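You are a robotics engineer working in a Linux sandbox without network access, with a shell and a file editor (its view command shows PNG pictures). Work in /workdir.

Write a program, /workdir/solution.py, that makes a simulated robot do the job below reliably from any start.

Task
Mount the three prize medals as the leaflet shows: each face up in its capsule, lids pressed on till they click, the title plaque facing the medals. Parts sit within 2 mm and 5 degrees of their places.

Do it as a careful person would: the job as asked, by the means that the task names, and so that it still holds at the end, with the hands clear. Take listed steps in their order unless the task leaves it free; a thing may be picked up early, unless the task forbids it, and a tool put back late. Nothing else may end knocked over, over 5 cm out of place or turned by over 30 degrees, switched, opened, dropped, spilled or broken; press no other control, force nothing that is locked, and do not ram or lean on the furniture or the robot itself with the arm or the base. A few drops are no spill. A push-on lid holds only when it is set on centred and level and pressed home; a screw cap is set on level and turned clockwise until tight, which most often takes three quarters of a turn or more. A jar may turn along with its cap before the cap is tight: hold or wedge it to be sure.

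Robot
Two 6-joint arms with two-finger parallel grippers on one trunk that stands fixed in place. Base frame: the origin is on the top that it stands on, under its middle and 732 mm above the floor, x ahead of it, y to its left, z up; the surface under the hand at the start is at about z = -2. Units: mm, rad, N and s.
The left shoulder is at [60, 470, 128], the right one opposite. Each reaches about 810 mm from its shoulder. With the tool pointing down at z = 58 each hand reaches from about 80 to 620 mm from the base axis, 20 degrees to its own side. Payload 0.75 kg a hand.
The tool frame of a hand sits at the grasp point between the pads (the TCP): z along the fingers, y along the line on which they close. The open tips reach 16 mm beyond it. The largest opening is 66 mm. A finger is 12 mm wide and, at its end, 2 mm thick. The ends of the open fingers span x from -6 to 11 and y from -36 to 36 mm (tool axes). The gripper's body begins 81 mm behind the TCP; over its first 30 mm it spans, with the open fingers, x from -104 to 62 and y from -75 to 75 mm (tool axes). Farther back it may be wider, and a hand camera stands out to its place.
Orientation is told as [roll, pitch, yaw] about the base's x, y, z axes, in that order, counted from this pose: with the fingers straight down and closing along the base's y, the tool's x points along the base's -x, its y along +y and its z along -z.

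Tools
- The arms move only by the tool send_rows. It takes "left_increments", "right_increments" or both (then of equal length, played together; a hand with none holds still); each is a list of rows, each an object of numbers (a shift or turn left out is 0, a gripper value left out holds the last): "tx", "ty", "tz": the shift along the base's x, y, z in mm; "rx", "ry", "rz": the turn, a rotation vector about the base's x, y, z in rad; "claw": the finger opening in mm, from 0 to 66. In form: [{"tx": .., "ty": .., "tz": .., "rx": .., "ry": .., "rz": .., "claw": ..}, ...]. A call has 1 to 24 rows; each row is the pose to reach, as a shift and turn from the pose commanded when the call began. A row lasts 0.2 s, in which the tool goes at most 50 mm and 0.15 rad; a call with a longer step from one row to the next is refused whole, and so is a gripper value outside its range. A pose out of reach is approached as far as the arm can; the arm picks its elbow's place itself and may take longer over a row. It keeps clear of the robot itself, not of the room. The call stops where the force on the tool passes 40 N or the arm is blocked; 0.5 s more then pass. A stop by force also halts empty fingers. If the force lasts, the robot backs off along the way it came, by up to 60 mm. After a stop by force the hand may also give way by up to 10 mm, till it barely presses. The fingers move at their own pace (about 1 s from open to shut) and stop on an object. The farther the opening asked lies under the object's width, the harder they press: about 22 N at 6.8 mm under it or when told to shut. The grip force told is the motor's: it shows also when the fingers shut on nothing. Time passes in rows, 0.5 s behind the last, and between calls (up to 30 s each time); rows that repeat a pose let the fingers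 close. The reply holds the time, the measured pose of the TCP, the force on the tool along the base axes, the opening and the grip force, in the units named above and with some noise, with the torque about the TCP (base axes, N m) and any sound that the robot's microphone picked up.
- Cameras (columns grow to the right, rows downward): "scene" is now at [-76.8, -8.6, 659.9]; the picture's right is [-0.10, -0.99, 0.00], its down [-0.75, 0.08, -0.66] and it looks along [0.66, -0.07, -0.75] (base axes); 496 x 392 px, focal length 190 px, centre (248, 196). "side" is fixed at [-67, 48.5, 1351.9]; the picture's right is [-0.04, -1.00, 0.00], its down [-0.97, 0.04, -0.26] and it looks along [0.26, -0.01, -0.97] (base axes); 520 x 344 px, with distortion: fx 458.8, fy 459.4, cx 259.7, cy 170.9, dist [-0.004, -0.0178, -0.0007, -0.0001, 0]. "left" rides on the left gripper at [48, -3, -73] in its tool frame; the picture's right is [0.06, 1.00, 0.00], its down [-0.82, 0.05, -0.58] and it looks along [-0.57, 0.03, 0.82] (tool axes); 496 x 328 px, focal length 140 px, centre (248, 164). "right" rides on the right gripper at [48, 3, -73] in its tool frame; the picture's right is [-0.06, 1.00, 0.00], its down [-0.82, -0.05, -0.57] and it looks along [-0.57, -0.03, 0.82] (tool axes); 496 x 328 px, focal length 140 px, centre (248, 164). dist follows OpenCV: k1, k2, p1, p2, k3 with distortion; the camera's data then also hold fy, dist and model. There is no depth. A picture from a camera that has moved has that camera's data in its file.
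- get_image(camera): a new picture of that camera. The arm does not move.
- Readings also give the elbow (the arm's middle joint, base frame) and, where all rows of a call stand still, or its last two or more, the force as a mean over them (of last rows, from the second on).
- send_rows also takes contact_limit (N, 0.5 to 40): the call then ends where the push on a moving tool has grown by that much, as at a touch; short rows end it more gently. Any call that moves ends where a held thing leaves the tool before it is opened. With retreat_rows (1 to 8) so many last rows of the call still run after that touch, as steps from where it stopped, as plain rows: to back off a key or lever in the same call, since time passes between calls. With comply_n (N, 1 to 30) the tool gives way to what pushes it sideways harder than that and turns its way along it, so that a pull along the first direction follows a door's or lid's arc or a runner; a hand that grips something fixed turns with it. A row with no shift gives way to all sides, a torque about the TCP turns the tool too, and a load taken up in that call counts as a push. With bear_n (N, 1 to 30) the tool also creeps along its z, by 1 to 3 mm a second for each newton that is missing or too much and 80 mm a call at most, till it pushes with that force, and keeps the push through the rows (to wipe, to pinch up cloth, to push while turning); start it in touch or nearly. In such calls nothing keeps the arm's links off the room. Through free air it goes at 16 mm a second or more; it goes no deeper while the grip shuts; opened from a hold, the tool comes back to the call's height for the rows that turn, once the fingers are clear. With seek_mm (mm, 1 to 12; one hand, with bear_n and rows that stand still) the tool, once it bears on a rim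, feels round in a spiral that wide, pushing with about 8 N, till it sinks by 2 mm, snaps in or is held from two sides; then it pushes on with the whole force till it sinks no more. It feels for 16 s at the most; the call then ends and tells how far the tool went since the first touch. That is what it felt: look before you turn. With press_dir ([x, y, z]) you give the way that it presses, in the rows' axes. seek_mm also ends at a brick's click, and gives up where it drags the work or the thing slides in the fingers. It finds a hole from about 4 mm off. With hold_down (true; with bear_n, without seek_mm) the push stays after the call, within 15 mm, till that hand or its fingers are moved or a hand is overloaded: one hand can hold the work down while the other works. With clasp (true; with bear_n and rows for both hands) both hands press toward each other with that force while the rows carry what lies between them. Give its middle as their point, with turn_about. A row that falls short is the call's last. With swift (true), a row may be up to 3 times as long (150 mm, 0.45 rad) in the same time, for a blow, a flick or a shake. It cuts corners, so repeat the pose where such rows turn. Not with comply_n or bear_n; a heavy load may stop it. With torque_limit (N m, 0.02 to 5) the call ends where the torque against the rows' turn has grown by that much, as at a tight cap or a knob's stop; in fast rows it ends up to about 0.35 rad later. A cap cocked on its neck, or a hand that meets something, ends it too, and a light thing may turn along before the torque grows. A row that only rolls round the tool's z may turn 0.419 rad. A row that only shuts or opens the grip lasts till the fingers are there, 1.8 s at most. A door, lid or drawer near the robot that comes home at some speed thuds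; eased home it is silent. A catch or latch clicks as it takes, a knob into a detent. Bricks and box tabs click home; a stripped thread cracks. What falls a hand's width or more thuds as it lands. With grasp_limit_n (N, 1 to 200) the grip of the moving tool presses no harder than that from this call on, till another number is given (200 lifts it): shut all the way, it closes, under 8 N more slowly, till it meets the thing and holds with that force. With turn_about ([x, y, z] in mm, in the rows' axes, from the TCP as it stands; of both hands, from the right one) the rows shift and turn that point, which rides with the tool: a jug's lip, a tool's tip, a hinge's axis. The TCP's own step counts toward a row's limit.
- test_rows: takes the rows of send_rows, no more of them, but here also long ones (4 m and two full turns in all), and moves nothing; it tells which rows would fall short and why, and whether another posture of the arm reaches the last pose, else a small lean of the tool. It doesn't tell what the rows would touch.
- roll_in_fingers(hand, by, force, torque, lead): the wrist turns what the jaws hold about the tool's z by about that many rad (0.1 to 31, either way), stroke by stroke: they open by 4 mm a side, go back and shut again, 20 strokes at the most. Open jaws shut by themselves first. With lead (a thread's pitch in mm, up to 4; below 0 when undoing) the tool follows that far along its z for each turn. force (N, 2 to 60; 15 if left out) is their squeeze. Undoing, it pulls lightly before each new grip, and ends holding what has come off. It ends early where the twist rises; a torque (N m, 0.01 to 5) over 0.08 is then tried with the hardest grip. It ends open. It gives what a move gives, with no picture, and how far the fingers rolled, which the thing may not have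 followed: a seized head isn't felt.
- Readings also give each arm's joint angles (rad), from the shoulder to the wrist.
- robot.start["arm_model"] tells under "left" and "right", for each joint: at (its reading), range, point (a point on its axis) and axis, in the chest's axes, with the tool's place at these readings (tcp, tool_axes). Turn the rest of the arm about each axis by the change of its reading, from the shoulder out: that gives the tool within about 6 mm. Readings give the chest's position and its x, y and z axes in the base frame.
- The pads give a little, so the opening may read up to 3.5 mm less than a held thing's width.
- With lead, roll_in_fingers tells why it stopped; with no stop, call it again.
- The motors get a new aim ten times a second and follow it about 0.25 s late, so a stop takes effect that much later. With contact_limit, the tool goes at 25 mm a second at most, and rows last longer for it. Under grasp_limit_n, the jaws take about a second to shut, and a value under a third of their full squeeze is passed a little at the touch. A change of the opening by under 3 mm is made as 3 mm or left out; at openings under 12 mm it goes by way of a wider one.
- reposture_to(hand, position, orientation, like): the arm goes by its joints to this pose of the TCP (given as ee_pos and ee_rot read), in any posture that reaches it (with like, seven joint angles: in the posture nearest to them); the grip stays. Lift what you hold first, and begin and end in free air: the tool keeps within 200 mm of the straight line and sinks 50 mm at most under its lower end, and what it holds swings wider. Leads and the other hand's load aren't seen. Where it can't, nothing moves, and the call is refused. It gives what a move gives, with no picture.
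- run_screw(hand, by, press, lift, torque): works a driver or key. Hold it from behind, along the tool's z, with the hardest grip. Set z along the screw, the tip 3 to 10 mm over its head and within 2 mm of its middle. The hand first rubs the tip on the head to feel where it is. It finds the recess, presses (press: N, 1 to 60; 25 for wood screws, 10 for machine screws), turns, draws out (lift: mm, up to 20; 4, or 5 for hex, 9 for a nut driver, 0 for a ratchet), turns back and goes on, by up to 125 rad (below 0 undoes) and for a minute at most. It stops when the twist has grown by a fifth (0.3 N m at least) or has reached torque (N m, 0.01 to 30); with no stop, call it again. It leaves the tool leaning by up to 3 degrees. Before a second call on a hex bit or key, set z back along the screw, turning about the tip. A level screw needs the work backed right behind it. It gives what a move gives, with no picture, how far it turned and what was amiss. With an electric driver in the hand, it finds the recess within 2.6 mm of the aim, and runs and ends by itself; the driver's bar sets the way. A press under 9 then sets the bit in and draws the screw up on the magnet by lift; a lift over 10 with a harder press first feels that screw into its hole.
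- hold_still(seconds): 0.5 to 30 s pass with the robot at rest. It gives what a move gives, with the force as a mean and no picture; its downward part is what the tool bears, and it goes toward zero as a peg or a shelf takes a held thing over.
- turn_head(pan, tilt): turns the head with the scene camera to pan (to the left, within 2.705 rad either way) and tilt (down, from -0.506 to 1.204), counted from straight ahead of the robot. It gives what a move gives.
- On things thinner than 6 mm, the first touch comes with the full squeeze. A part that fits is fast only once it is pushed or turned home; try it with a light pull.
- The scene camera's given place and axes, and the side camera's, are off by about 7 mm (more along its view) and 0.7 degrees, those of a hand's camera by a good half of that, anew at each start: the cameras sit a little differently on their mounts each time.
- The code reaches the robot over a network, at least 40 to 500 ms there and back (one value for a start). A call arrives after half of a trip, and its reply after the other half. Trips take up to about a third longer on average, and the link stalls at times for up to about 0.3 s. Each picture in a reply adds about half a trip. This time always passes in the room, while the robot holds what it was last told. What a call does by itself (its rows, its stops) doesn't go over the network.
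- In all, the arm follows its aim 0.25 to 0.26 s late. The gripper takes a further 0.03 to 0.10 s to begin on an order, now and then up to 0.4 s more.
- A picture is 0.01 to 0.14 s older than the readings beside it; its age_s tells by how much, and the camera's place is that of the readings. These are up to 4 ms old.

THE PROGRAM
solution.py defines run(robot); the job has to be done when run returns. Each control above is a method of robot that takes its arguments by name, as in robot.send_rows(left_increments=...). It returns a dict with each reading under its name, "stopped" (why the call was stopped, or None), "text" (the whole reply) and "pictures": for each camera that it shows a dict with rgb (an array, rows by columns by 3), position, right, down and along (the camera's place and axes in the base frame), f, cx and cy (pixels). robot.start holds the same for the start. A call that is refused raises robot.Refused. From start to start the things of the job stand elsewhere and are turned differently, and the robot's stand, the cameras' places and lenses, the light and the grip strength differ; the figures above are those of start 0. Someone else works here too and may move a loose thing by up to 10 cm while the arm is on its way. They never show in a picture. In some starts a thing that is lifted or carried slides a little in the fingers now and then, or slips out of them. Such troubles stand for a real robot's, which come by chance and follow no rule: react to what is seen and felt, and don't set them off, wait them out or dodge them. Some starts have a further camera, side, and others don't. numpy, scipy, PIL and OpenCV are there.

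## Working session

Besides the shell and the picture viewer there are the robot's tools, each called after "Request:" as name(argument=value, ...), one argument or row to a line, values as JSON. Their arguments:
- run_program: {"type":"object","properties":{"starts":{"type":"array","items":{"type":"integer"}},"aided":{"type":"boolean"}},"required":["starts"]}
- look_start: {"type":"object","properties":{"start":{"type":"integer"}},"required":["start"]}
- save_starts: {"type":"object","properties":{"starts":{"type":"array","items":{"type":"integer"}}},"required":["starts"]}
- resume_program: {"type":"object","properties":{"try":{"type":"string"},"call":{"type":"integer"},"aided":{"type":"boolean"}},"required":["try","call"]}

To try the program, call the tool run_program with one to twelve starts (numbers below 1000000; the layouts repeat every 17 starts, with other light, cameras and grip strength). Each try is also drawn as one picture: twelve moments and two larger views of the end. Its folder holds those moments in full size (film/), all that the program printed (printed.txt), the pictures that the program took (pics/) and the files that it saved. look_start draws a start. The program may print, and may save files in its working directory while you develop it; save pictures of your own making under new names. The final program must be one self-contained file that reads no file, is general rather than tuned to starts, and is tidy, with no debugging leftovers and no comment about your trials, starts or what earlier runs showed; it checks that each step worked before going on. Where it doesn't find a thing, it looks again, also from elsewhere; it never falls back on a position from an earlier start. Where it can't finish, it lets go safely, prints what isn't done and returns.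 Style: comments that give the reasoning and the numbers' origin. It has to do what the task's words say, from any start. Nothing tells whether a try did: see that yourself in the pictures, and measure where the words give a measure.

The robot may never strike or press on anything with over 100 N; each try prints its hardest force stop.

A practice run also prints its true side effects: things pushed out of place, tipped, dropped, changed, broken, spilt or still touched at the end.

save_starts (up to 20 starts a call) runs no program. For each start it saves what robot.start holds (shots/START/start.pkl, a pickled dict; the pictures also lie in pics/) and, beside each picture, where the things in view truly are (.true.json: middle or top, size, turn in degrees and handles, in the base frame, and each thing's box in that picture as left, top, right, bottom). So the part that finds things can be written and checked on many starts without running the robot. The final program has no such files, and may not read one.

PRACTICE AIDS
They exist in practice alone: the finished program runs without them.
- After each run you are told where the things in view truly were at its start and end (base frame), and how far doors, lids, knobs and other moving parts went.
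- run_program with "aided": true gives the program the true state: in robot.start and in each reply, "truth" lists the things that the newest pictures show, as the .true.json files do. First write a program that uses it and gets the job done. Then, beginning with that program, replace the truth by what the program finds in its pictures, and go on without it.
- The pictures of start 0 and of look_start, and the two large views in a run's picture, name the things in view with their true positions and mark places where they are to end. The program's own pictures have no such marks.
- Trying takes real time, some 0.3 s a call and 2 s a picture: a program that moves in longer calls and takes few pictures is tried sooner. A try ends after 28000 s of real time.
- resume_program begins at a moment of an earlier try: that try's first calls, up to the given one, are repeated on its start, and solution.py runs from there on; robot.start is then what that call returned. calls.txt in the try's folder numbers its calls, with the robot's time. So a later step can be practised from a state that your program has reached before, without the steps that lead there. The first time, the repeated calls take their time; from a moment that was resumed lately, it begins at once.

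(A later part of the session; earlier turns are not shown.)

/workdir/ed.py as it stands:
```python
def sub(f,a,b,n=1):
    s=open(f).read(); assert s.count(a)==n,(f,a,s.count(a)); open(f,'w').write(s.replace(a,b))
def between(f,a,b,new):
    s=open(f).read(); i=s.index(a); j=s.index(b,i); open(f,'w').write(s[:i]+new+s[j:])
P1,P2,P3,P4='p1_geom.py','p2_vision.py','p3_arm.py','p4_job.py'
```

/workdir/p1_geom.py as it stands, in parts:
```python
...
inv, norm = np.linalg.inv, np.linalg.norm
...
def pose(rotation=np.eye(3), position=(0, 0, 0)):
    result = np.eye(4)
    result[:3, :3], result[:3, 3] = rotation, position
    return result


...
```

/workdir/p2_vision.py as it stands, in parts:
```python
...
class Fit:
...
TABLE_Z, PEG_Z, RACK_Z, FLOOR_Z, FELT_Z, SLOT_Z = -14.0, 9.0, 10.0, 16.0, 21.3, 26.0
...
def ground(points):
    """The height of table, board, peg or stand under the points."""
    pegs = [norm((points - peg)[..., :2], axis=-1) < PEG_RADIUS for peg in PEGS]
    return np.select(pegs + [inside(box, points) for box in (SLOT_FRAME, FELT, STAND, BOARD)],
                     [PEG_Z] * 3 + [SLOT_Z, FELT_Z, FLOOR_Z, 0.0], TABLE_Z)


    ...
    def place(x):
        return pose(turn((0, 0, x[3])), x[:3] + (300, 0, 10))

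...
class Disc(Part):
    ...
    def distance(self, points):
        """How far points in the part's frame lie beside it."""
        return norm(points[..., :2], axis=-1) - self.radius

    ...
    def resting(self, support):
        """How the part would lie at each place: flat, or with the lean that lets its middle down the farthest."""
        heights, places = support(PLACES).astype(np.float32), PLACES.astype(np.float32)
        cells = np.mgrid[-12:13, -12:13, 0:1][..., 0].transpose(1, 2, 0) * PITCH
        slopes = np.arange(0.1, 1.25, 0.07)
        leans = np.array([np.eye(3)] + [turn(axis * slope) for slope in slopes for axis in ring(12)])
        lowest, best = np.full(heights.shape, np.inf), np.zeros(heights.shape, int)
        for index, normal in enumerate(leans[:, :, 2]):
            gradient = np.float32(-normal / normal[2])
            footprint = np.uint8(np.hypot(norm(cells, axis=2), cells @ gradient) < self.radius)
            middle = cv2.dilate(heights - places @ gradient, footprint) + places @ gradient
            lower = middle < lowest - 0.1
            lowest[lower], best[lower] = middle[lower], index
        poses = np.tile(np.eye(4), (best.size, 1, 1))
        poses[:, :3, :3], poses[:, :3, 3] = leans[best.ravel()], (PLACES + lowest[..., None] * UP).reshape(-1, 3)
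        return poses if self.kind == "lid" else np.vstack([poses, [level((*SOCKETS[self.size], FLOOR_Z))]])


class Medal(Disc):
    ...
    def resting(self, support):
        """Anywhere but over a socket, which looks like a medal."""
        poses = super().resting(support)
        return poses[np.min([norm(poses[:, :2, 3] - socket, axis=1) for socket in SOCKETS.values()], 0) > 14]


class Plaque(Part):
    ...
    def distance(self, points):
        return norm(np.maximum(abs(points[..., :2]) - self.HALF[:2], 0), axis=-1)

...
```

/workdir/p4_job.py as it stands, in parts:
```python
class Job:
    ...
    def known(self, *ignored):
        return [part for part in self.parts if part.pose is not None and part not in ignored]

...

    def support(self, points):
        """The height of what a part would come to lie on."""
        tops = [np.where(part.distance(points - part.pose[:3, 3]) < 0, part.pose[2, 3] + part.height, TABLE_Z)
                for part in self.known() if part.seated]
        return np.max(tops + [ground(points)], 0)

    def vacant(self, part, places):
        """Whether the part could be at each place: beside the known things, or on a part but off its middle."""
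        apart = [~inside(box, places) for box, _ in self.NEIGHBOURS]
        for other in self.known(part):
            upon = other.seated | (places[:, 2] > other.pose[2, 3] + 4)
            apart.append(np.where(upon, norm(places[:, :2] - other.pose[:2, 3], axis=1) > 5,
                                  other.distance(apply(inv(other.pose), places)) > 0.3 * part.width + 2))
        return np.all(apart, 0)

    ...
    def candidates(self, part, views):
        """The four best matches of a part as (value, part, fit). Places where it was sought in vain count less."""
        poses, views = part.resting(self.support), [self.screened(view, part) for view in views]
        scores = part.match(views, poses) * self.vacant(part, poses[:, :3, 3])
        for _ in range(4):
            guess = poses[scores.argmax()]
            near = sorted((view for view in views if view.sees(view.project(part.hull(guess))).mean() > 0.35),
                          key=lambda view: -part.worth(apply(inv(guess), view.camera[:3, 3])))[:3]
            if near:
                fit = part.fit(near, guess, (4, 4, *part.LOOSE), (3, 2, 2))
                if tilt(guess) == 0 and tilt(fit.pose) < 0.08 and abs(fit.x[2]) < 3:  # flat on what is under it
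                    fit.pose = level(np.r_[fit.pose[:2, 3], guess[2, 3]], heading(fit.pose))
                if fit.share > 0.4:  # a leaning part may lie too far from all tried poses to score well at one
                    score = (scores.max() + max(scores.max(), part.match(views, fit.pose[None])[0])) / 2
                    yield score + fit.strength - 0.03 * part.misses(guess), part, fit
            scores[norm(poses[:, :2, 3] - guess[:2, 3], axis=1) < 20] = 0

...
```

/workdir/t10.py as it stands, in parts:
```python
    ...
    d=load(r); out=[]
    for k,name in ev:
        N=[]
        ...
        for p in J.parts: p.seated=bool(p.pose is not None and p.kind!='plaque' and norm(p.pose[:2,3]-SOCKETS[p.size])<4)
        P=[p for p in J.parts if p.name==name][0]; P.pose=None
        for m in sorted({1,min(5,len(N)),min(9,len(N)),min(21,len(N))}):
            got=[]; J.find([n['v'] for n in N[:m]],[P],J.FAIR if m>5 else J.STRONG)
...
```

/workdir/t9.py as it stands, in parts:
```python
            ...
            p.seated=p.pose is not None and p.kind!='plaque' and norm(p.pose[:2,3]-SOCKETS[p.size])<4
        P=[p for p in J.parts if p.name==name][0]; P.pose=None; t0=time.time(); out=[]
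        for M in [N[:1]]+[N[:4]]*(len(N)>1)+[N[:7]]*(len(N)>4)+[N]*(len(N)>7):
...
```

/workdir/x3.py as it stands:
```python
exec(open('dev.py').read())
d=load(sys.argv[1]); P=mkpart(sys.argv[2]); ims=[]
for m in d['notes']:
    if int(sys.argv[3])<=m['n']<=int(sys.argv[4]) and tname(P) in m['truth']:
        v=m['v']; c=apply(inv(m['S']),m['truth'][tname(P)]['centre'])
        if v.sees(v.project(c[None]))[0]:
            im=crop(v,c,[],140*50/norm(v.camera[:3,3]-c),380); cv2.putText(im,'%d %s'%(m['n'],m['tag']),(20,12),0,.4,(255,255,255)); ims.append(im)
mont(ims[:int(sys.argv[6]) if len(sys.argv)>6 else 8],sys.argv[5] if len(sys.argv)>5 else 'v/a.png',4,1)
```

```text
truly, parts that move: library seal press lever turns from 0 (shut) to 26 (open) degrees: -0 at the start, -0 to -0 on the way, -0 at the end; library seal press seal die slides from 0 (shut) to 16 (open) mm: -0 at the start, -0 to -0 on the way, -0 at the end; sleeve heat sealer bar turns from 0 (shut) to 24 (open) degrees: -0 at the start, -0 to -0 on the way, -0 at the end; numbering press knob turns from 0 (shut) to 18 (open) degrees: -0 at the start, -0 to -0 on the way, -0 at the end; postage printer print key slides from 0 (shut) to 3 (open) mm: -0 at the start, -0 to -0 on the way, -0 at the end; desk right top drawer slides from 0 (shut) to 360 (open) mm: 0 at the start, 0 to 0 on the way, 0 at the end
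All three medals and the plaque are mounted.

start 216: the program ran to its end; ended at 845 s after 445 calls; force stops 0; side effects: none; picture: runs/038_start216/film.png
truly, at the start (base frame, mm): small capsule cup middle [180.0, 273.0, 8.0], turned 28.0 degrees; bronze prize medal middle [352.0, -71.0, 25.0], turned -95.0 degrees; large capsule cup middle [315.0, 251.0, 19.0], turned -45.0 degrees; gold prize medal middle [345.0, -160.0, 25.0], turned -95.0 degrees; medium capsule cup middle [327.0, 161.0, 22.0], turned -59.0 degrees; silver prize medal middle [360.0, 24.0, 25.0], turned -95.0 degrees; title plaque middle [393.0, 142.0, 29.0], turned -95.0 degrees; small capsule lid middle [324.0, -307.0, 18.0], turned 79.0 degrees; large capsule lid middle [144.0, -329.0, 18.0], turned -40.0 degrees; medium capsule lid middle [239.0, -227.0, 18.0], turned 80.0 degrees; medal stand middle [243.0, -62.0, 26.0], turned -95.0 degrees; medal board middle [287.0, -65.0, 11.0], turned -95.0 degrees; library seal press lever middle [300.0, 511.0, 132.0], turned to -0.0 degrees (shut 0.0, open 26.0); sleeve heat sealer bar middle [590.0, 255.0, 96.0], turned to -0.0 degrees (shut 0.0, open 24.0); library seal press seal die middle [327.0, 508.0, 58.0], slid to -0.0 (shut 0.0, open 16.0); sleeve heat sealer middle [579.0, 256.0, 37.0], turned -95.0 degrees
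truly, at the end (base frame, mm): small capsule cup middle [238.0, 15.0, 38.0], turned 20.0 degrees; bronze prize medal middle [237.0, 15.0, 43.0], turned -96.0 degrees; large capsule cup middle [231.0, -60.0, 38.0], turned -165.0 degrees; gold prize medal middle [231.0, -61.0, 43.0], turned -96.0 degrees; medium capsule cup middle [225.0, -138.0, 38.0], turned -113.0 degrees; silver prize medal middle [225.0, -138.0, 43.0], turned -93.0 degrees; title plaque middle [281.0, -64.0, 45.0], turned -95.0 degrees; small capsule lid middle [238.0, 15.0, 44.0], turned 79.0 degrees; large capsule lid middle [231.0, -60.0, 44.0], turned -34.0 degrees; medium capsule lid middle [225.0, -138.0, 44.0], turned 88.0 degrees; library seal press lever middle [300.0, 511.0, 132.0], turned to -0.0 degrees (shut 0.0, open 26.0); library seal press seal die middle [327.0, 508.0, 58.0], slid to -0.0 (shut 0.0, open 16.0); library seal press middle [327.0, 508.0, 49.0], turned -95.0 degrees; postage printer print key middle [507.0, -450.0, 129.0], slid to -0.0 (shut 0.0, open 3.0); numbering press knob middle [224.0, -637.0, 74.0], turned to -0.0 degrees (shut 0.0, open 18.0); postage printer middle [519.0, -451.0, 62.0], turned -95.0 degrees
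truly, parts that move: library seal press lever turns from 0 (shut) to 26 (open) degrees: -0 at the start, -0 to -0 on the way, -0 at the end; sleeve heat sealer bar turns from 0 (shut) to 24 (open) degrees: -0 at the start, -0 to -0 on the way, -0 at the end; library seal press seal die slides from 0 (shut) to 16 (open) mm: -0 at the start, -0 to -0 on the way, -0 at the end; coin counting bank zero key slides from 0 (shut) to 3 (open) mm: -0 at the start, -0 to -0 on the way, -0 at the end; postage printer print key slides from 0 (shut) to 3 (open) mm: -0 at the start, -0 to -0 on the way, -0 at the end; numbering press knob turns from 0 (shut) to 18 (open) degrees: -0 at the start, -0 to -0 on the way, -0 at the end; hole punch lever turns from 0 (shut) to 20 (open) degrees: -0 at the start, -0 to -0 on the way, -0 at the end; desk right top drawer slides from 0 (shut) to 360 (open) mm: 0 at the start, 0 to 0 on the way, 0 at the end
All three medals and the plaque are mounted.

start 217: the program ran to its end; ended at 719 s after 409 calls; force stops 0; side effects: none; picture: runs/038_start217/film.png
truly, at the start (base frame, mm): small capsule cup middle [264.0, 352.0, 20.0], turned 69.0 degrees; bronze prize medal middle [360.0, 43.0, 23.0], turned -93.0 degrees; large capsule cup middle [295.0, 254.0, 20.0], turned 69.0 degrees; gold prize medal middle [356.0, -47.0, 23.0], turned -93.0 degrees; medium capsule cup middle [341.0, 323.0, 20.0], turned 4.0 degrees; silver prize medal middle [365.0, 138.0, 23.0], turned -93.0 degrees; title plaque middle [394.0, 257.0, 27.0], turned -93.0 degrees; small capsule lid middle [291.0, -136.0, 16.0], turned -139.0 degrees; large capsule lid middle [225.0, -246.0, 16.0], turned 147.0 degrees; medium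 capsule lid middle [217.0, -122.0, 16.0], turned -93.0 degrees; library seal press lever middle [288.0, 622.0, 130.0], turned to -0.0 degrees (shut 0.0, open 26.0); numbering press knob middle [251.0, -527.0, 72.0], turned to -0.0 degrees (shut 0.0, open 18.0); library seal press seal die middle [315.0, 621.0, 56.0], slid to -0.0 (shut 0.0, open 16.0); sleeve heat sealer bar middle [587.0, 377.0, 93.0], turned to -0.0 degrees (shut 0.0, open 24.0); library seal press middle [315.0, 621.0, 47.0], turned -93.0 degrees; numbering press middle [255.0, -527.0, 40.0], turned -93.0 degrees
truly, at the end (base frame, mm): small capsule cup middle [243.0, 126.0, 36.0], turned 39.0 degrees; bronze prize medal middle [243.0, 126.0, 41.0], turned -91.0 degrees; large capsule cup middle [240.0, 49.0, 36.0], turned 44.0 degrees; gold prize medal middle [239.0, 48.0, 41.0], turned -95.0 degrees; medium capsule cup middle [236.0, -29.0, 36.0], turned -38.0 degrees; silver prize medal middle [235.0, -29.0, 41.0], turned -93.0 degrees; title plaque middle [289.0, 48.0, 43.0], turned -93.0 degrees; small capsule lid middle [243.0, 126.0, 42.0], turned -93.0 degrees; large capsule lid middle [240.0, 49.0, 42.0], turned 162.0 degrees; medium capsule lid middle [236.0, -29.0, 42.0], turned -91.0 degrees; numbering press knob middle [251.0, -527.0, 72.0], turned to -0.0 degrees (shut 0.0, open 18.0); library seal press lever middle [288.0, 622.0, 130.0], turned to -0.0 degrees (shut 0.0, open 26.0); numbering press middle [255.0, -527.0, 40.0], turned -93.0 degrees; library seal press seal die middle [315.0, 621.0, 56.0], slid to -0.0 (shut 0.0, open 16.0); postage printer print key middle [528.0, -331.0, 127.0], slid to -0.0 (shut 0.0, open 3.0); library seal press middle [315.0, 621.0,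 47.0], turned -93.0 degrees
truly, parts that move: library seal press lever turns from 0 (shut) to 26 (open) degrees: -0 at the start, -0 to -0 on the way, -0 at the end; numbering press knob turns from 0 (shut) to 18 (open) degrees: -0 at the start, -0 to -0 on the way, -0 at the end; library seal press seal die slides from 0 (shut) to 16 (open) mm: -0 at the start, -0 to -0 on the way, -0 at the end; sleeve heat sealer bar turns from 0 (shut) to 24 (open) degrees: -0 at the start, -0 to -0 on the way, -0 at the end; postage printer print key slides from 0 (shut) to 3 (open) mm: -0 at the start, -0 to -0 on the way, -0 at the end; desk right top drawer slides from 0 (shut) to 360 (open) mm: 0 at the start, 0 to 0 on the way, 0 at the end
All three medals and the plaque are mounted.

start 218: the program ran to its end; ended at 733 s after 472 calls; force stops 0; side effects: none; picture: runs/038_start218/film.png
truly, at the start (base frame, mm): small capsule cup middle [174.0, 216.0, 14.0], turned 161.0 degrees; bronze prize medal middle [347.0, -70.0, 24.0], turned -97.0 degrees; large capsule cup middle [263.0, 111.0, 21.0], turned 1.0 degrees; gold prize medal middle [336.0, -159.0, 24.0], turned -97.0 degrees; medium capsule cup middle [389.0, 230.0, 21.0], turned -109.0 degrees; silver prize medal middle [358.0, 24.0, 24.0], turned -97.0 degrees; title plaque middle [394.0, 141.0, 28.0], turned -97.0 degrees; small capsule lid middle [289.0, -238.0, 17.0], turned 53.0 degrees; large capsule lid middle [139.0, -255.0, 17.0], turned 18.0 degrees; medium capsule lid middle [279.0, -318.0, 17.0], turned -127.0 degrees; medal board middle [282.0, -62.0, 10.0], turned -97.0 degrees; medal stand middle [237.0, -57.0, 25.0], turned -97.0 degrees; medal leaflet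 middle [556.0, -102.0, 131.0], turned -94.0 degrees; sleeve heat sealer bar middle [594.0, 249.0, 94.0], turned to -0.0 degrees (shut 0.0, open 24.0); library seal press lever middle [313.0, 513.0, 131.0], turned to -0.0 degrees (shut 0.0, open 26.0); sleeve heat sealer middle [584.0, 250.0, 36.0], turned -97.0 degrees
truly, at the end (base frame, mm): small capsule cup middle [236.0, 20.0, 37.0], turned -117.0 degrees; bronze prize medal middle [236.0, 20.0, 42.0], turned -96.0 degrees; large capsule cup middle [228.0, -56.0, 37.0], turned -6.0 degrees; gold prize medal middle [227.0, -57.0, 42.0], turned -97.0 degrees; medium capsule cup middle [218.0, -134.0, 37.0], turned -172.0 degrees; silver prize medal middle [217.0, -133.0, 42.0], turned -94.0 degrees; title plaque middle [276.0, -61.0, 44.0], turned -97.0 degrees; small capsule lid middle [236.0, 20.0, 43.0], turned 106.0 degrees; large capsule lid middle [228.0, -56.0, 43.0], turned 21.0 degrees; medium capsule lid middle [218.0, -134.0, 43.0], turned -100.0 degrees; library seal press lever middle [313.0, 513.0, 131.0], turned to -0.0 degrees (shut 0.0, open 26.0); library seal press seal die middle [339.0, 510.0, 57.0], slid to -0.0 (shut 0.0, open 16.0); postage printer print key middle [489.0, -454.0, 128.0], slid to -0.0 (shut 0.0, open 3.0); library seal press middle [339.0, 510.0, 48.0], turned -97.0 degrees; numbering press knob middle [201.0, -632.0, 73.0], turned to -0.0 degrees (shut 0.0, open 18.0); postage printer middle [502.0, -455.0, 61.0], turned -97.0 degrees
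truly, parts that move: sleeve heat sealer bar turns from 0 (shut) to 24 (open) degrees: -0 at the start, -0 to -0 on the way, -0 at the end; library seal press lever turns from 0 (shut) to 26 (open) degrees: -0 at the start, -0 to -0 on the way, -0 at the end; library seal press seal die slides from 0 (shut) to 16 (open) mm: -0 at the start, -0 to -0 on the way, -0 at the end; postage printer print key slides from 0 (shut) to 3 (open) mm: -0 at the start, -0 to -0 on the way, -0 at the end; numbering press knob turns from 0 (shut) to 18 (open) degrees: -0 at the start, -0 to -0 on the way, -0 at the end; coin counting bank zero key slides from 0 (shut) to 3 (open) mm: -0 at the start, -0 to -0 on the way, -0 at the end; hole punch lever turns from 0 (shut) to 20 (open) degrees: -0 at the start, -0 to -0 on the way, -0 at the end; desk right top drawer slides from 0 (shut) to 360 (open) mm: 0 at the start, 0 to 0 on the way, 0 at the end
All three medals and the plaque are mounted.

start 219: the program ran to its end; ended at 855 s after 516 calls; force stops 0; side effects: none; picture: runs/038_start219/film.png
truly, at the start (base frame, mm): small capsule cup middle [399.0, 243.0, 18.0], turned -88.0 degrees; bronze prize medal middle [351.0, -71.0, 25.0], turned -96.0 degrees; large capsule cup middle [280.0, 95.0, 22.0], turned 82.0 degrees; gold prize medal middle [341.0, -161.0, 25.0], turned -96.0 degrees; medium capsule cup middle [322.0, 176.0, 22.0], turned 71.0 degrees; silver prize medal middle [361.0, 23.0, 25.0], turned -96.0 degrees; title plaque middle [398.0, 140.0, 30.0], turned -96.0 degrees; small capsule lid middle [326.0, -252.0, 18.0], turned -71.0 degrees; large capsule lid middle [148.0, -344.0, 18.0], turned 174.0 degrees; medium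 capsule lid middle [324.0, -365.0, 18.0], turned 56.0 degrees; medal stand middle [242.0, -59.0, 27.0], turned -96.0 degrees; medal board middle [286.0, -64.0, 12.0], turned -96.0 degrees; medal leaflet middle [528.0, -125.0, 132.0], turned -95.0 degrees; sleeve heat sealer bar middle [597.0, 248.0, 96.0], turned to -0.0 degrees (shut 0.0, open 24.0); sleeve heat sealer middle [587.0, 250.0, 38.0], turned -96.0 degrees; library seal press lever middle [314.0, 511.0, 132.0], turned to -0.0 degrees (shut 0.0, open 26.0)
truly, at the end (base frame, mm): small capsule cup middle [239.0, 17.0, 38.0], turned 151.0 degrees; bronze prize medal middle [239.0, 17.0, 44.0], turned -98.0 degrees; large capsule cup middle [231.0, -58.0, 38.0], turned 70.0 degrees; gold prize medal middle [231.0, -59.0, 44.0], turned -97.0 degrees; medium capsule cup middle [222.0, -136.0, 38.0], turned 18.0 degrees; silver prize medal middle [222.0, -137.0, 44.0], turned -94.0 degrees; title plaque middle [280.0, -63.0, 46.0], turned -96.0 degrees; small capsule lid middle [239.0, 17.0, 45.0], turned -41.0 degrees; large capsule lid middle [231.0, -58.0, 45.0], turned -170.0 degrees; medium capsule lid middle [222.0, -136.0, 45.0], turned 83.0 degrees; library seal press lever middle [314.0, 511.0, 132.0], turned to -0.0 degrees (shut 0.0, open 26.0); library seal press seal die middle [341.0, 508.0, 58.0], slid to -0.0 (shut 0.0, open 16.0); postage printer print key middle [495.0, -455.0, 130.0], slid to -0.0 (shut 0.0, open 3.0); library seal press middle [341.0, 508.0, 50.0], turned -96.0 degrees; numbering press knob middle [207.0, -634.0, 75.0], turned to -0.0 degrees (shut 0.0, open 18.0); postage printer middle [507.0, -456.0, 62.0], turned -96.0 degrees
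truly, parts that move: sleeve heat sealer bar turns from 0 (shut) to 24 (open) degrees: -0 at the start, -0 to -0 on the way, -0 at the end; library seal press lever turns from 0 (shut) to 26 (open) degrees: -0 at the start, -0 to -0 on the way, -0 at the end; library seal press seal die slides from 0 (shut) to 16 (open) mm: -0 at the start, -0 to -0 on the way, -0 at the end; postage printer print key slides from 0 (shut) to 3 (open) mm: -0 at the start, -0 to -0 on the way, -0 at the end; numbering press knob turns from 0 (shut) to 18 (open) degrees: -0 at the start, -0 to -0 on the way, -0 at the end; coin counting bank zero key slides from 0 (shut) to 3 (open) mm: -0 at the start, -0 to -0 on the way, -0 at the end; hole punch lever turns from 0 (shut) to 20 (open) degrees: -0 at the start, -0 to -0 on the way, -0 at the end; desk right top drawer slides from 0 (shut) to 360 (open) mm: 30.3 at the start, 30.3 to 30.3 on the way, 30.3 at the end
All three medals and the plaque are mounted.

start 226: the program ran to its end; ended at 2116 s after 1363 calls; force stops 1, the hardest at 40 N; side effects: none; picture: runs/038_start226/film.png
truly, at the start (base frame, mm): small capsule cup middle [232.0, 197.0, 20.0], turned 96.0 degrees; bronze prize medal middle [400.0, -92.0, 23.0], turned -90.0 degrees; large capsule cup middle [254.0, 124.0, 20.0], turned -170.0 degrees; gold prize medal middle [400.0, -182.0, 23.0], turned -90.0 degrees; medium capsule cup middle [415.0, 206.0, 20.0], turned -2.0 degrees; silver prize medal middle [399.0, 3.0, 23.0], turned -90.0 degrees; title plaque middle [421.0, 123.0, 27.0], turned -90.0 degrees; small capsule lid middle [392.0, -342.0, 16.0], turned -51.0 degrees; large capsule lid middle [245.0, -370.0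, 16.0], turned 61.0 degrees; medium capsule lid middle [266.0, -266.0, 16.0], turned -90.0 degrees; medal stand middle [290.0, -93.0, 24.0], turned -90.0 degrees; medal board middle [335.0, -93.0, 9.0], turned -90.0 degrees; library seal press lever middle [294.0, 482.0, 130.0], turned to -0.0 degrees (shut 0.0, open 26.0); sleeve heat sealer bar middle [606.0, 254.0, 93.0], turned to -0.0 degrees (shut 0.0, open 24.0); medal leaflet middle [596.0, -158.0, 130.0], turned -88.0 degrees; library seal press seal die middle [321.0, 482.0, 56.0], slid to -0.0 (shut 0.0, open 16.0)
truly, at the end (base frame, mm): small capsule cup middle [279.0, -16.0, 36.0], turned 80.0 degrees; bronze prize medal middle [278.0, -15.0, 41.0], turned -91.0 degrees; large capsule cup middle [278.0, -91.0, 36.0], turned -178.0 degrees; gold prize medal middle [278.0, -92.0, 41.0], turned -90.0 degrees; medium capsule cup middle [279.0, -170.0, 36.0], turned -68.0 degrees; silver prize medal middle [278.0, -171.0, 41.0], turned -91.0 degrees; title plaque middle [328.0, -91.0, 43.0], turned -90.0 degrees; small capsule lid middle [279.0, -16.0, 42.0], turned -16.0 degrees; large capsule lid middle [276.0, -169.0, 42.0], turned -3.0 degrees; medium capsule lid middle [256.0, -222.0, 27.0], turned -59.0 degrees; library seal press lever middle [294.0, 482.0, 130.0], turned to -0.0 degrees (shut 0.0, open 26.0); library seal press seal die middle [321.0, 482.0, 56.0], slid to -0.0 (shut 0.0, open 16.0); library seal press middle [321.0, 482.0, 47.0], turned -90.0 degrees; numbering press knob middle [324.0, -668.0, 72.0], turned to -0.0 degrees (shut 0.0, open 18.0); postage printer print key middle [589.0, -456.0, 127.0], slid to -0.0 (shut 0.0, open 3.0); hole punch middle [297.0, 672.0, 28.0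], turned -90.0 degrees
truly, parts that move: library seal press lever turns from 0 (shut) to 26 (open) degrees: -0 at the start, -0 to -0 on the way, -0 at the end; sleeve heat sealer bar turns from 0 (shut) to 24 (open) degrees: -0 at the start, -0 to -0 on the way, -0 at the end; library seal press seal die slides from 0 (shut) to 16 (open) mm: -0 at the start, -0 to -0 on the way, -0 at the end; hole punch lever turns from 0 (shut) to 20 (open) degrees: -0 at the start, -0 to -0 on the way, -0 at the end; numbering press knob turns from 0 (shut) to 18 (open) degrees: -0 at the start, -0 to -0 on the way, -0 at the end; postage printer print key slides from 0 (shut) to 3 (open) mm: -0 at the start, -0 to -0 on the way, -0 at the end
large lid: it is not to be found
medium lid: every try has failed
Not done: large lid, medium lid, large capsule, medium capsule
```

```bash
cd /workdir && mkdir -p old/v12 && cp p?_*.py old/v12/ && python3 res.py 038 | cut -c1-260; grep -n "PLAN large lid" runs/038_start226/notes.txt | head -3; awk '$1>=205 && $1<=420' runs/038_start226/notes.txt | grep -v "free fit\|hover\| pre " | cut -c1-190 | head -60
```

```text
start202 520c l z16/28/27 t0/0/0 y+1 | s z16/28/27 t0/0/0 y-2 | m z16/28/27 t0/0/0 y+0 | P z16 t0 y+0
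       451 TROUBLE title plaque it is not where it was')
start208 433c l z16/27/26 t0/0/0 y-3 | s z16/27/26 t0/0/0 y-1 | m z16/27/26 t0/0/0 y-3 | P z15 t0 y+0
start209 471c l z16/27/26 t0/0/0 y+0 | s z16/27/26 t0/0/0 y+0 | m z16/27/26 t0/0/0 y+1 | P z15 t0 y+1
start212 407c l z16/27/27 t0/0/0 y+1 | s z16/27/27 t0/0/0 y+0 | m z16/27/27 t0/0/0 y+2 | P z15 t0 y+0
start213 544c l z16/27/26 t0/0/0 y+1 | s z16/27/26 t0/0/0 y+0 | m z16/27/26 t0/0/0 y+2 | P z15 t0 y+0
       146 TROUBLE large medal row 6 (right hand): the held thing left the tool; the commanded pose is now 
start214 464c l z16/27/27 t0/0/0 y-2 | s z16/27/27 t0/0/0 y+1 | m z16/27/27 t0/0/0 y+0 | P z15 t0 y+0
start215 414c l z16/27/26 t0/0/0 y+0 | s z16/27/26 t0/0/0 y+2 | m z16/27/26 t0/0/0 y-2 | P z15 t0 y+0
start216 445c l z16/27/26 t0/0/0 y-1 | s z16/27/26 t0/0/0 y-1 | m z16/27/26 t0/0/0 y+2 | P z15 t0 y+0
       283 TROUBLE small lid it is not where it was')
start217 409c l z16/27/26 t0/0/0 y-2 | s z16/27/26 t0/0/0 y+2 | m z16/27/26 t0/0/0 y+0 | P z15 t0 y+0
start218 472c l z16/27/26 t0/0/0 y+0 | s z16/27/26 t0/0/0 y+1 | m z16/27/26 t0/0/0 y+3 | P z15 t0 y+0
       181 TROUBLE small medal row 9 (right hand): the held thing left the tool; the commanded pose is now 
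start219 516c l z16/28/27 t0/0/0 y-1 | s z16/28/27 t0/0/0 y-2 | m z16/28/27 t0/0/0 y+2 | P z16 t0 y+0
       463 TROUBLE title plaque it has to be set down and taken anew')
       465 TROUBLE title plaque it has to be set down and taken anew')
start226 1363c l z16/27/26 t0/0/0 y+0 | s z16/27/26 t0/0/0 y-1 | m z16/27/11 t0/0/30 y-1 | P z15 t0 y+0
       246 TROUBLE large lid row 13 (right hand): the held thing left the tool; the commanded pose is now t
       348 HOPELESS large lid Hopeless('it is not to be found')
       398 TROUBLE medium lid a finger lands on something')
       406 TROUBLE medium lid a finger lands on something')
       414 TROUBLE medium lid a finger lands on something')
       432 TROUBLE medium lid row 2 (right hand): the held thing left the tool; the commanded pose is now t
       481 TROUBLE medium lid it is not in the fingers')
       529 TROUBLE medium lid the hand does not come to rest over the seat')
       548 TROUBLE medium lid the hand does not come to rest over the seat')
       567 TROUBLE medium lid the hand does not come to rest over the seat')
       583 TROUBLE medium lid row 7 (right hand): the force on the tool passed its limit at 40 N (the readi
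       700 TROUBLE medium lid it is not in the fingers')
       813 TROUBLE medium lid it is not in the fingers')
       926 TROUBLE medium lid it is not in the fingers')
       1033 TROUBLE medium lid it lies otherwise than planned')
       1045 TROUBLE medium lid it is not in the fingers')
       1162 TROUBLE medium lid it is not in the fingers')
       1278 TROUBLE medium lid out of reach')
       1285 TROUBLE medium lid it lies otherwise than planned')
       1299 TROUBLE medium lid it is not in the fingers')
       1299 HOPELESS medium lid Hopeless('every try has failed')
118:233 PLAN large lid 0.02 right yaw 29.22 lean 0.00 direct True
212   grip 37.00 jump [-0.9 -1.2 -0.5]
214   held [ 3.8 -0.1 16.7] d [ 0.3 -0.   0. ] True at [107.5  94.   28.9] t0.9 TRUE [107.6  93.   28.9] t1 y0 [(10, 10), (14, 14)]
216   held [ 4.9 -0.  16.6] d [ 1.  -0.1 -0.1] True at [-10.4 -75.7  48.6] t7.4 TRUE [ -9.7 -75.4  46.9] t8 y-1 [(43, 43), (23, 23)]
222   sunk [-1.1 -0.4  5.3] tips 32.85 F [1.6 1.7 3.4] at [-11.7 -79.   33. ] t6.3 TRUE [-10.7 -79.4  30.9] t7 y-1
231   touch -0.70 F [-2.1 -3.5  8.5] at [-10.6 -78.5  27.7] t0.0 TRUE [ -8.9 -79.7  26.9] t0 y-4
233 PLAN large lid 0.02 right yaw 29.22 lean 0.00 direct True
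236   measure 0.96 92 at [ -45.3 -276.7    0.8] t4.6 TRUE [ -45.2 -277.9   -0.1] t0 [(0, 0), (30, 30)]
239   measure 0.94 90 at [ -45.3 -276.6    0.1] t0.1 TRUE [ -45.4 -277.6   -0.1] t0 [(0, 0), (22, 22)]
243   grip 56.30 jump [-1.4 -0.8 -0.1]
245   held [ 3.4 -0.  19.6] d [1.5 0.  0.1] True at [ -46.6 -276.8   26.6] t0.6 TRUE [ -46.4 -277.6   25.9] t0 [(0, 0), (23, 23)]
246    !! send_rows None stopped in row 13 (right hand): the held thing left the tool; the commanded pose is now the measured one
246 TROUBLE large lid Trouble('the arm stopped: stopped in row 13 (right hand): the held thing left the tool; the commanded pose is now the measured one')
301   touch -4.12 F [-0.9 -2.4  3.3] at [-10.5   0.5  27.7] t0.0 TRUE [ -30.1 -152.6    4.9] t12
348 HOPELESS large lid Hopeless('it is not to be found')
349 PLAN small lid 0.04 right yaw 21.36 lean 0.00 direct True
351   measure 0.91 87 at [ 100.2 -248.9    0. ] t0.0 TRUE [ 101.7 -250.    -0.1] t0 [(0, 1), (15, 15)]
354   measure 1.00 96 at [ 100.  -249.    -0.2] t0.0 TRUE [ 101.7 -250.    -0.1] t0 [(0, 0), (11, 11)]
358   grip 42.90 jump [-0.7 -0.2 -0.1]
360   held [ 4.  -0.  19.9] d [ 0.5 -0.1  0.2] True at [  99.3 -248.2   24.7] t0.3 TRUE [ 100.6 -249.    23.9] t0 [(0, 0), (10, 10)]
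363   held [ 4.1 -0.  19.9] d [ 0.1 -0.   0.1] True at [-11.4  73.9  52. ] t6.6 TRUE [-12.3  72.8  50.9] t7 [(33, 33), (18, 19)]
371   bite [-0.9 -1.3 -3.1] F [-1.3 -4.1  3.4]
372   slid [-0.6  0.5 -4.7] of [1.1 2.3 0. ] F [-0.5 -4.3  1.9]
374   sunk [-0.1  0.3  0.4] tips 31.96 F [-2.4 -6.5  4.9] at [-10.6  77.1  28.1] t6.0 TRUE [-11.3  75.8  26.9] t0
385   touch -0.03 F [-2.7 -8.2  7.3] at [-10.5  76.8  27.7] t0.0 TRUE [-10.5  76.3  26.9] t1
386   press 6 [1.  1.5 9.2]
387   press 10 [-0.2  0.3 16. ]
388    !! send_rows snap None
388   press 14 [ 0.9  0.7 21.3]
390 PLAN medium lid 0.03 right yaw 45.21 lean 0.00 direct True
393   measure 0.90 86 at [ -24.6 -173.    -0. ] t0.0 TRUE [ -24.1 -173.6   -0.1] t0 [(15, 15), (42, 42)]
396   measure 0.96 92 at [ -25.1 -173.2   -0.1] t0.0 TRUE [ -24.1 -173.6   -1.1] t0 [(11, 11), (33, 33)]
398 TROUBLE medium lid Trouble('a finger lands on something')
398 PLAN medium lid 0.06 right yaw 73.95 lean 0.00 direct True
401   measure 0.83 80 at [ -24.9 -172.5   -0. ] t0.0 TRUE [ -24.1 -173.6   -0.1] t0 [(58, 60), (41, 41)]
404   measure 0.89 85 at [ -23.5 -172.6   -0. ] t0.0 TRUE [ -22.1 -172.6   -1.1] t0 [(34, 39), (14, 27)]
406 TROUBLE medium lid Trouble('a finger lands on something')
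406 PLAN medium lid 0.07 right yaw 16.39 lean 0.00 direct True
409   measure 0.89 85 at [ -22.8 -172.2    0. ] t0.0 TRUE [ -22.1 -172.6   -0.1] t0 [(25, 25), (48, 48)]
412   measure 0.94 90 at [ -23.1 -172.2    0.1] t0.0 TRUE [ -22.1 -172.6   -0.1] t0 [(0, 0), (31, 31)]
414 TROUBLE medium lid Trouble('a finger lands on something')
414 PLAN medium lid 0.17 right yaw 102.33 lean 0.00 direct True
417   measure 0.89 85 at [ -23.6 -171.4   -0. ] t0.0 TRUE [ -22.1 -172.6   -0.1] t0 [(62, 68), (43, 52)]
420   measure 0.80 77 at [ -23.8 -171.8    0.1] t0.1 TRUE [ -22.1 -172.6   -0.1] t0 [(38, 42), (26, 42)]
```

```bash
cd /workdir && python3 x3.py 038_start226 "large lid" 246 396 v/a.png 8; grep -B4 -A3 "451 TROUBLE" runs/038_start202/notes.txt | cut -c1-170;  grep -B3 -A1 "463 TROUBLE" runs/038_start219/notes.txt | cut -c1-170
```

```text
448   face right 0 0 0.80 0.58 at [-10.2 -78.9  27.8] t0.0 TRUE [-10.1 -78.9  27.9] t0 y0
448 PLAN title plaque 1.44 right yaw 95.24 lean 0.25 direct True
451   free fit [ 43.  106.7  -0. ] 0.02 0
451   measure 0 5 at [ 43.2 106.7  -0. ] t0.0 TRUE [134.4 215.1   0.4] t0 y0 [(28, 28), (24, 27)]
451 TROUBLE title plaque Trouble('it is not where it was')
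471 found title plaque 0.27 0.90 at [133.4 217.    0. ] t0.0 TRUE [134.4 215.1   0.4] t0 y0
471 PLAN title plaque 0.91 left yaw -89.75 lean 0.12 direct True
473   free fit [132.2 217.3   0. ] 0.28 1.00
458   slid [-2.   7.2 -3.1] of [-0.  8. -0.] F [-2.5  4.9  3.3]
460   sunk [-1.9  3.1 10.7] tips 46.65 F [-3.   8.4 11.2] at [36.9  3.1 26.7] t3.7 TRUE [35.9  5.5 26.4] t0 y0
463   held [ 5.6 -0.  36. ] d [0. 0. 0.] False at [62.9 -2.9 45.7] t6.1 TRUE [62.7 -0.4 45.5] t2 y0 [(8, 8), (14, 14)]
463 TROUBLE title plaque Trouble('it has to be set down and taken anew')
465   held [ 5.6 -0.  36. ] d [0. 0. 0.] False at [62.2 -2.1 44.5] t5.9 TRUE [61.6  0.6 44.5] t2 y0 [(7, 7), (14, 14)]
```

View /workdir/v/a.png

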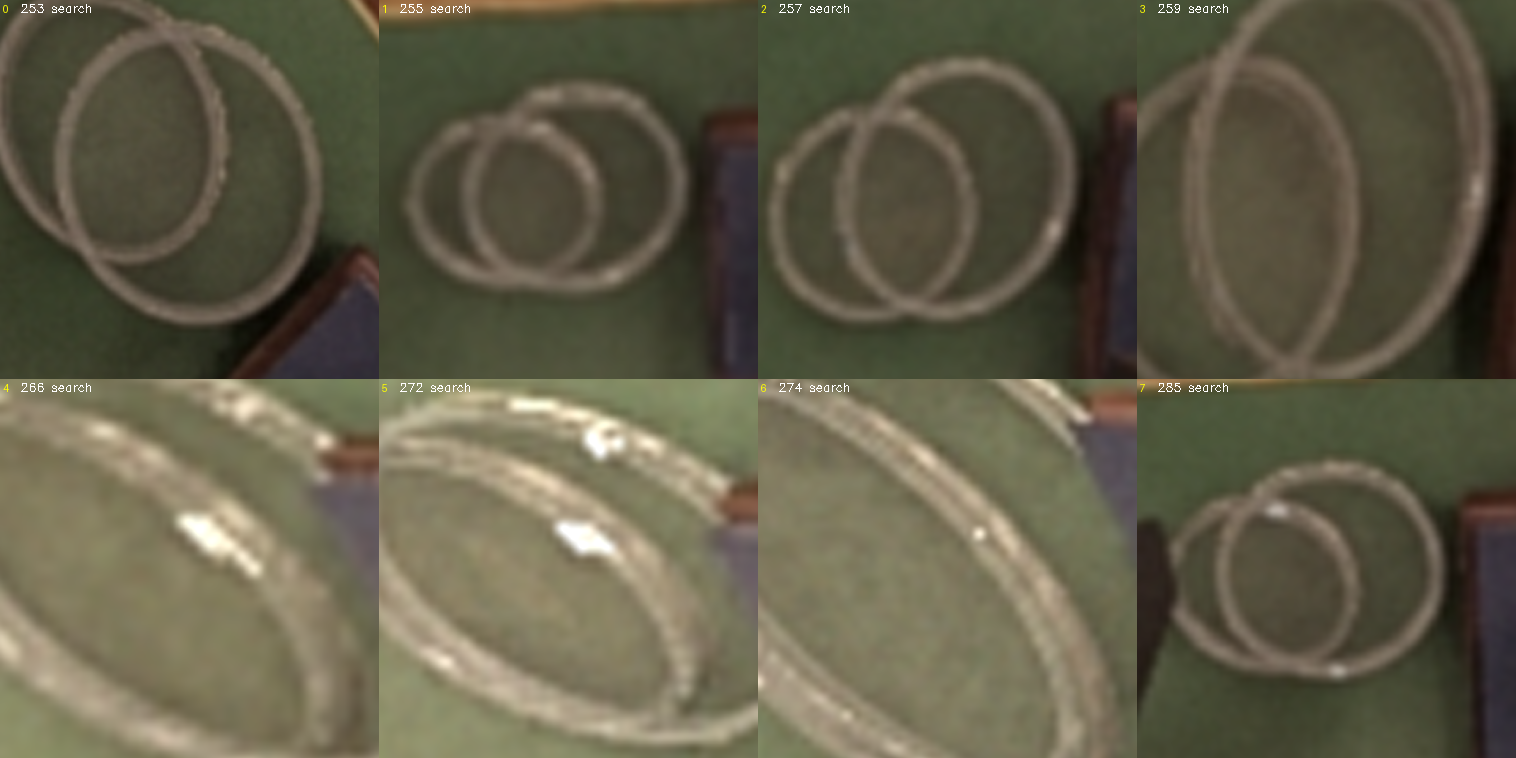

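```bash
cd /workdir && cat > e.py <<'E'
from ed import *
sub(P2,'''            footprint = np.uint8(np.hypot(norm(cells, axis=2), cells @ gradient) < self.radius)
            middle = cv2.dilate(heights - places @ gradient, footprint) + places @ gradient
''','''            inset, under = self.radius - np.hypot(norm(cells, axis=2), cells @ gradient), heights - places @ gradient
            middle = cv2.dilate(under, np.uint8(inset > 0))
            if self.kind == "lid":  # inside its rim it is 7 mm hollow, and may hook over things
                middle = np.maximum(middle - 7, cv2.dilate(under, np.uint8((inset > 0) & (inset < 4))))
            middle += places @ gradient
''')
between(P4,'    def support(self, points):','    def vacant(self','''    def poses(self, part):
        """How a part would lie at each place. Once carried, it may have fallen on a loose part or pushed that away."""
        def support(points, loose):
            tops = [np.where(other.distance(points - other.pose[:3, 3]) < 0, other.pose[2, 3] + other.height, TABLE_Z)
                    for other in self.known(part) if other.seated or loose]
            return np.max(tops + [ground(points)], 0)

        poses = [part.resting(lambda points: support(points, loose)) for loose in {False, part.handled}]
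        return np.unique(np.vstack(poses), axis=0) if part.handled else poses[0]

''')
sub(P4,"poses, views = part.resting(self.support), [","poses, views = self.poses(part), [")
sub(P4,"other.pose[2, 3] + 4)","other.pose[2, 3] + 3)")
sub('t10.py',"P.pose=None\n","P.pose=None; P.handled='left the tool' in l or 'fingers' in l\n")
sub('t10.py',"(\\w+ \\w+) .*(?:left the tool|not in the fingers|not where it was)","(\\w+ \\w+) .*(left the tool|not in the fingers|not where it was)")
sub('t10.py',"for k,name in ev:","for k,name,l in ev:")
E
python3 e.py; grep -n "support" p4_job.py | head -20; time python3 t10.py 038 032
```

```text
75:        def support(points, loose):
80:        poses = [part.resting(lambda points: support(points, loose)) for loose in {False, part.handled}]
159:        support = min((TABLE_Z, 0.0, PEG_Z, FLOOR_Z, FELT_Z), key=lambda height: abs(height - z))
161:        if tilt(fit.pose) < 0.08 and abs(support - z) < 2.2:
162:            guess = level((x, y, support), heading(fit.pose))
032_start180 mc:1/1 mc:1/1 lm:1/1 lm:1/1 sm:1/1 sm:1/1 mm:1/1 ll:1/1 sl:1/1 ml:1/1 tp:21/42 !!-1mm t90
032_start181 lc:9/21 !!469mm t0 sc:1/1 mc:1/1 lm:1/1 sm:1/1 ll:1/1 sl:1/1 tp:1/1
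032_start182 lc:1/1 sc:1/1 mc:1/1 lm:1/1 sm:1/1 sm:9/9 mm:1/1 sl:1/1 ml:1/1 tp:9/9
032_start183 mc:1/1 lm:1/1 sm:1/1 mm:9/9 ll:1/42 sl:1/1 ml:1/1 !!-1mm t48 ml:9/21 ml:1/1 !!61mm t48 ml:1/21 tp:1/1
032_start184 lc:1/1 mc:1/1 lm:1/1 mm:9/9 !!-1mm t53 ll:1/1 sl:1/15 tp:1/1
032_start185 sc:1/1 mc:1/1 lm:1/1 sm:1/1 mm:1/1 ll:1/42 sl:1/1 ml:1/1 tp:9/9
038_start202 tp:9/9
038_start213 lm:1/1
038_start216 sl:5/5
038_start218 sm:1/1
038_start226 ll:1/42 ml:1/1
real	2m9.206s
user	2m11.730s
sys	0m1.651s
```

```bash
cd /workdir && sed -i "s/P.pose=None; t0/P.pose=None; P.handled=True; t0/" t9.py && python3 t9.py new 032_start181 | head -1;  python3 t9.py new 032_start184 | grep "medium medal"; python3 t9.py new 032_start183 | grep "medium lid"; grep -n "TROUBLE large cup" runs/032_start181/notes.txt | cut -c1-100;  grep  "TROUBLE medium medal" runs/032_start184/notes.txt | cut -c1-100; python3 res.py 032 | grep start | cut -c1-200
```

```text
181 large cup t0 1: 0.15/0.50/2mm t0 | 4: 0.17/0.59/8mm t0 0.14/0.54/133mm t17 | 7: 0.20/0.49/469mm t11 0.17/0.59/8mm t0 | 21: 0.23/0.68/2mm t0 10s
184 medium medal t53 1:  | 4: 0.15/0.51/126mm t28 0.14/0.63/85mm t3 | 7: 0.14/0.51/126mm t28 | 9:  7s
183 medium lid t48 1: 0.25/0.75/61mm t24 1s
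183 medium lid t48 1: 0.22/0.66/62mm t24 | 4: 0.20/0.55/60mm t21 0.10/0.42/34mm t17 | 7: 0.32/0.81/1mm t47 0.24/0.68/60mm t18 | 21: 0.37/0.93/1mm t48 0.21/0.56/62mm t27 9s
183 medium lid t48 1: 0.28/0.81/61mm t22 0.20/0.42/121mm t0 1s
183 medium lid t48 1: 0.28/0.71/3mm t45 0.25/0.68/62mm t28 | 4: 0.34/0.83/1mm t46 0.25/0.67/61mm t23 | 7: 0.34/0.83/1mm t46 0.24/0.67/61mm t23 | 21: 0.37/0.95/1mm t48 0.22/0.58/63mm t29 9s
23:58 TROUBLE large cup Trouble('TEST left the tool row 4 of 18')
292 TROUBLE medium medal Trouble('TEST left the tool row 8 of 18')
start180 1067c l z16/27/27 t0/0/0 y+0 | s z16/27/27 t0/0/0 y+1 | m z16/27/27 t0/0/0 y-1 | P z-15 t90 y+1
start181 596c l z16/27/26 t0/0/0 y-1 | s z16/27/26 t0/0/0 y+1 | m z16/9/-0 t0/0/0 y+0 | P z15 t0 y+0
start182 946c l z16/27/26 t0/0/0 y+1 | s z16/27/26 t0/0/0 y+1 | m z16/27/33 t0/0/180 y+1 | P z15 t0 y+0
start183 1047c l z16/27/29 t0/0/14 y-5 | s z16/27/26 t0/0/0 y+1 | m z16/27/16 t0/0/48 y-5 | P z15 t0 y+0
start184 574c l z16/27/26 t0/0/0 y+0 | s z16/27/26 t0/0/0 y+0 | m z16/13/-0 t0/51/0 y+0 | P z15 t0 y+0
start185 939c l z16/28/12 t0/0/26 y-1 | s z16/28/27 t0/0/0 y+0 | m z16/28/27 t0/0/0 y+0 | P z16 t0 y+0Traceback (most recent call last):
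  File "/workdir/t9.py", line 26, in <module>
    print(r[9:],name,'t%d'%N[-1]['truth'][tname(P)]['tilt'],' | '.join(out),'%.0fs'%(time.time()-t0),flush=True)
    ~~~~~^^^^^^^^^^^^^^^^^^^^^^^^^^^^^^^^^^^^^^^^^^^^^^^^^^^^^^^^^^^^^^^^^^^^^^^^^^^^^^^^^^^^^^^^^^^^^^^^^^^^^^^
BrokenPipeError: [Errno 32] Broken pipe
Exception ignored on flushing sys.stdout:
BrokenPipeError: [Errno 32] Broken pipe
```

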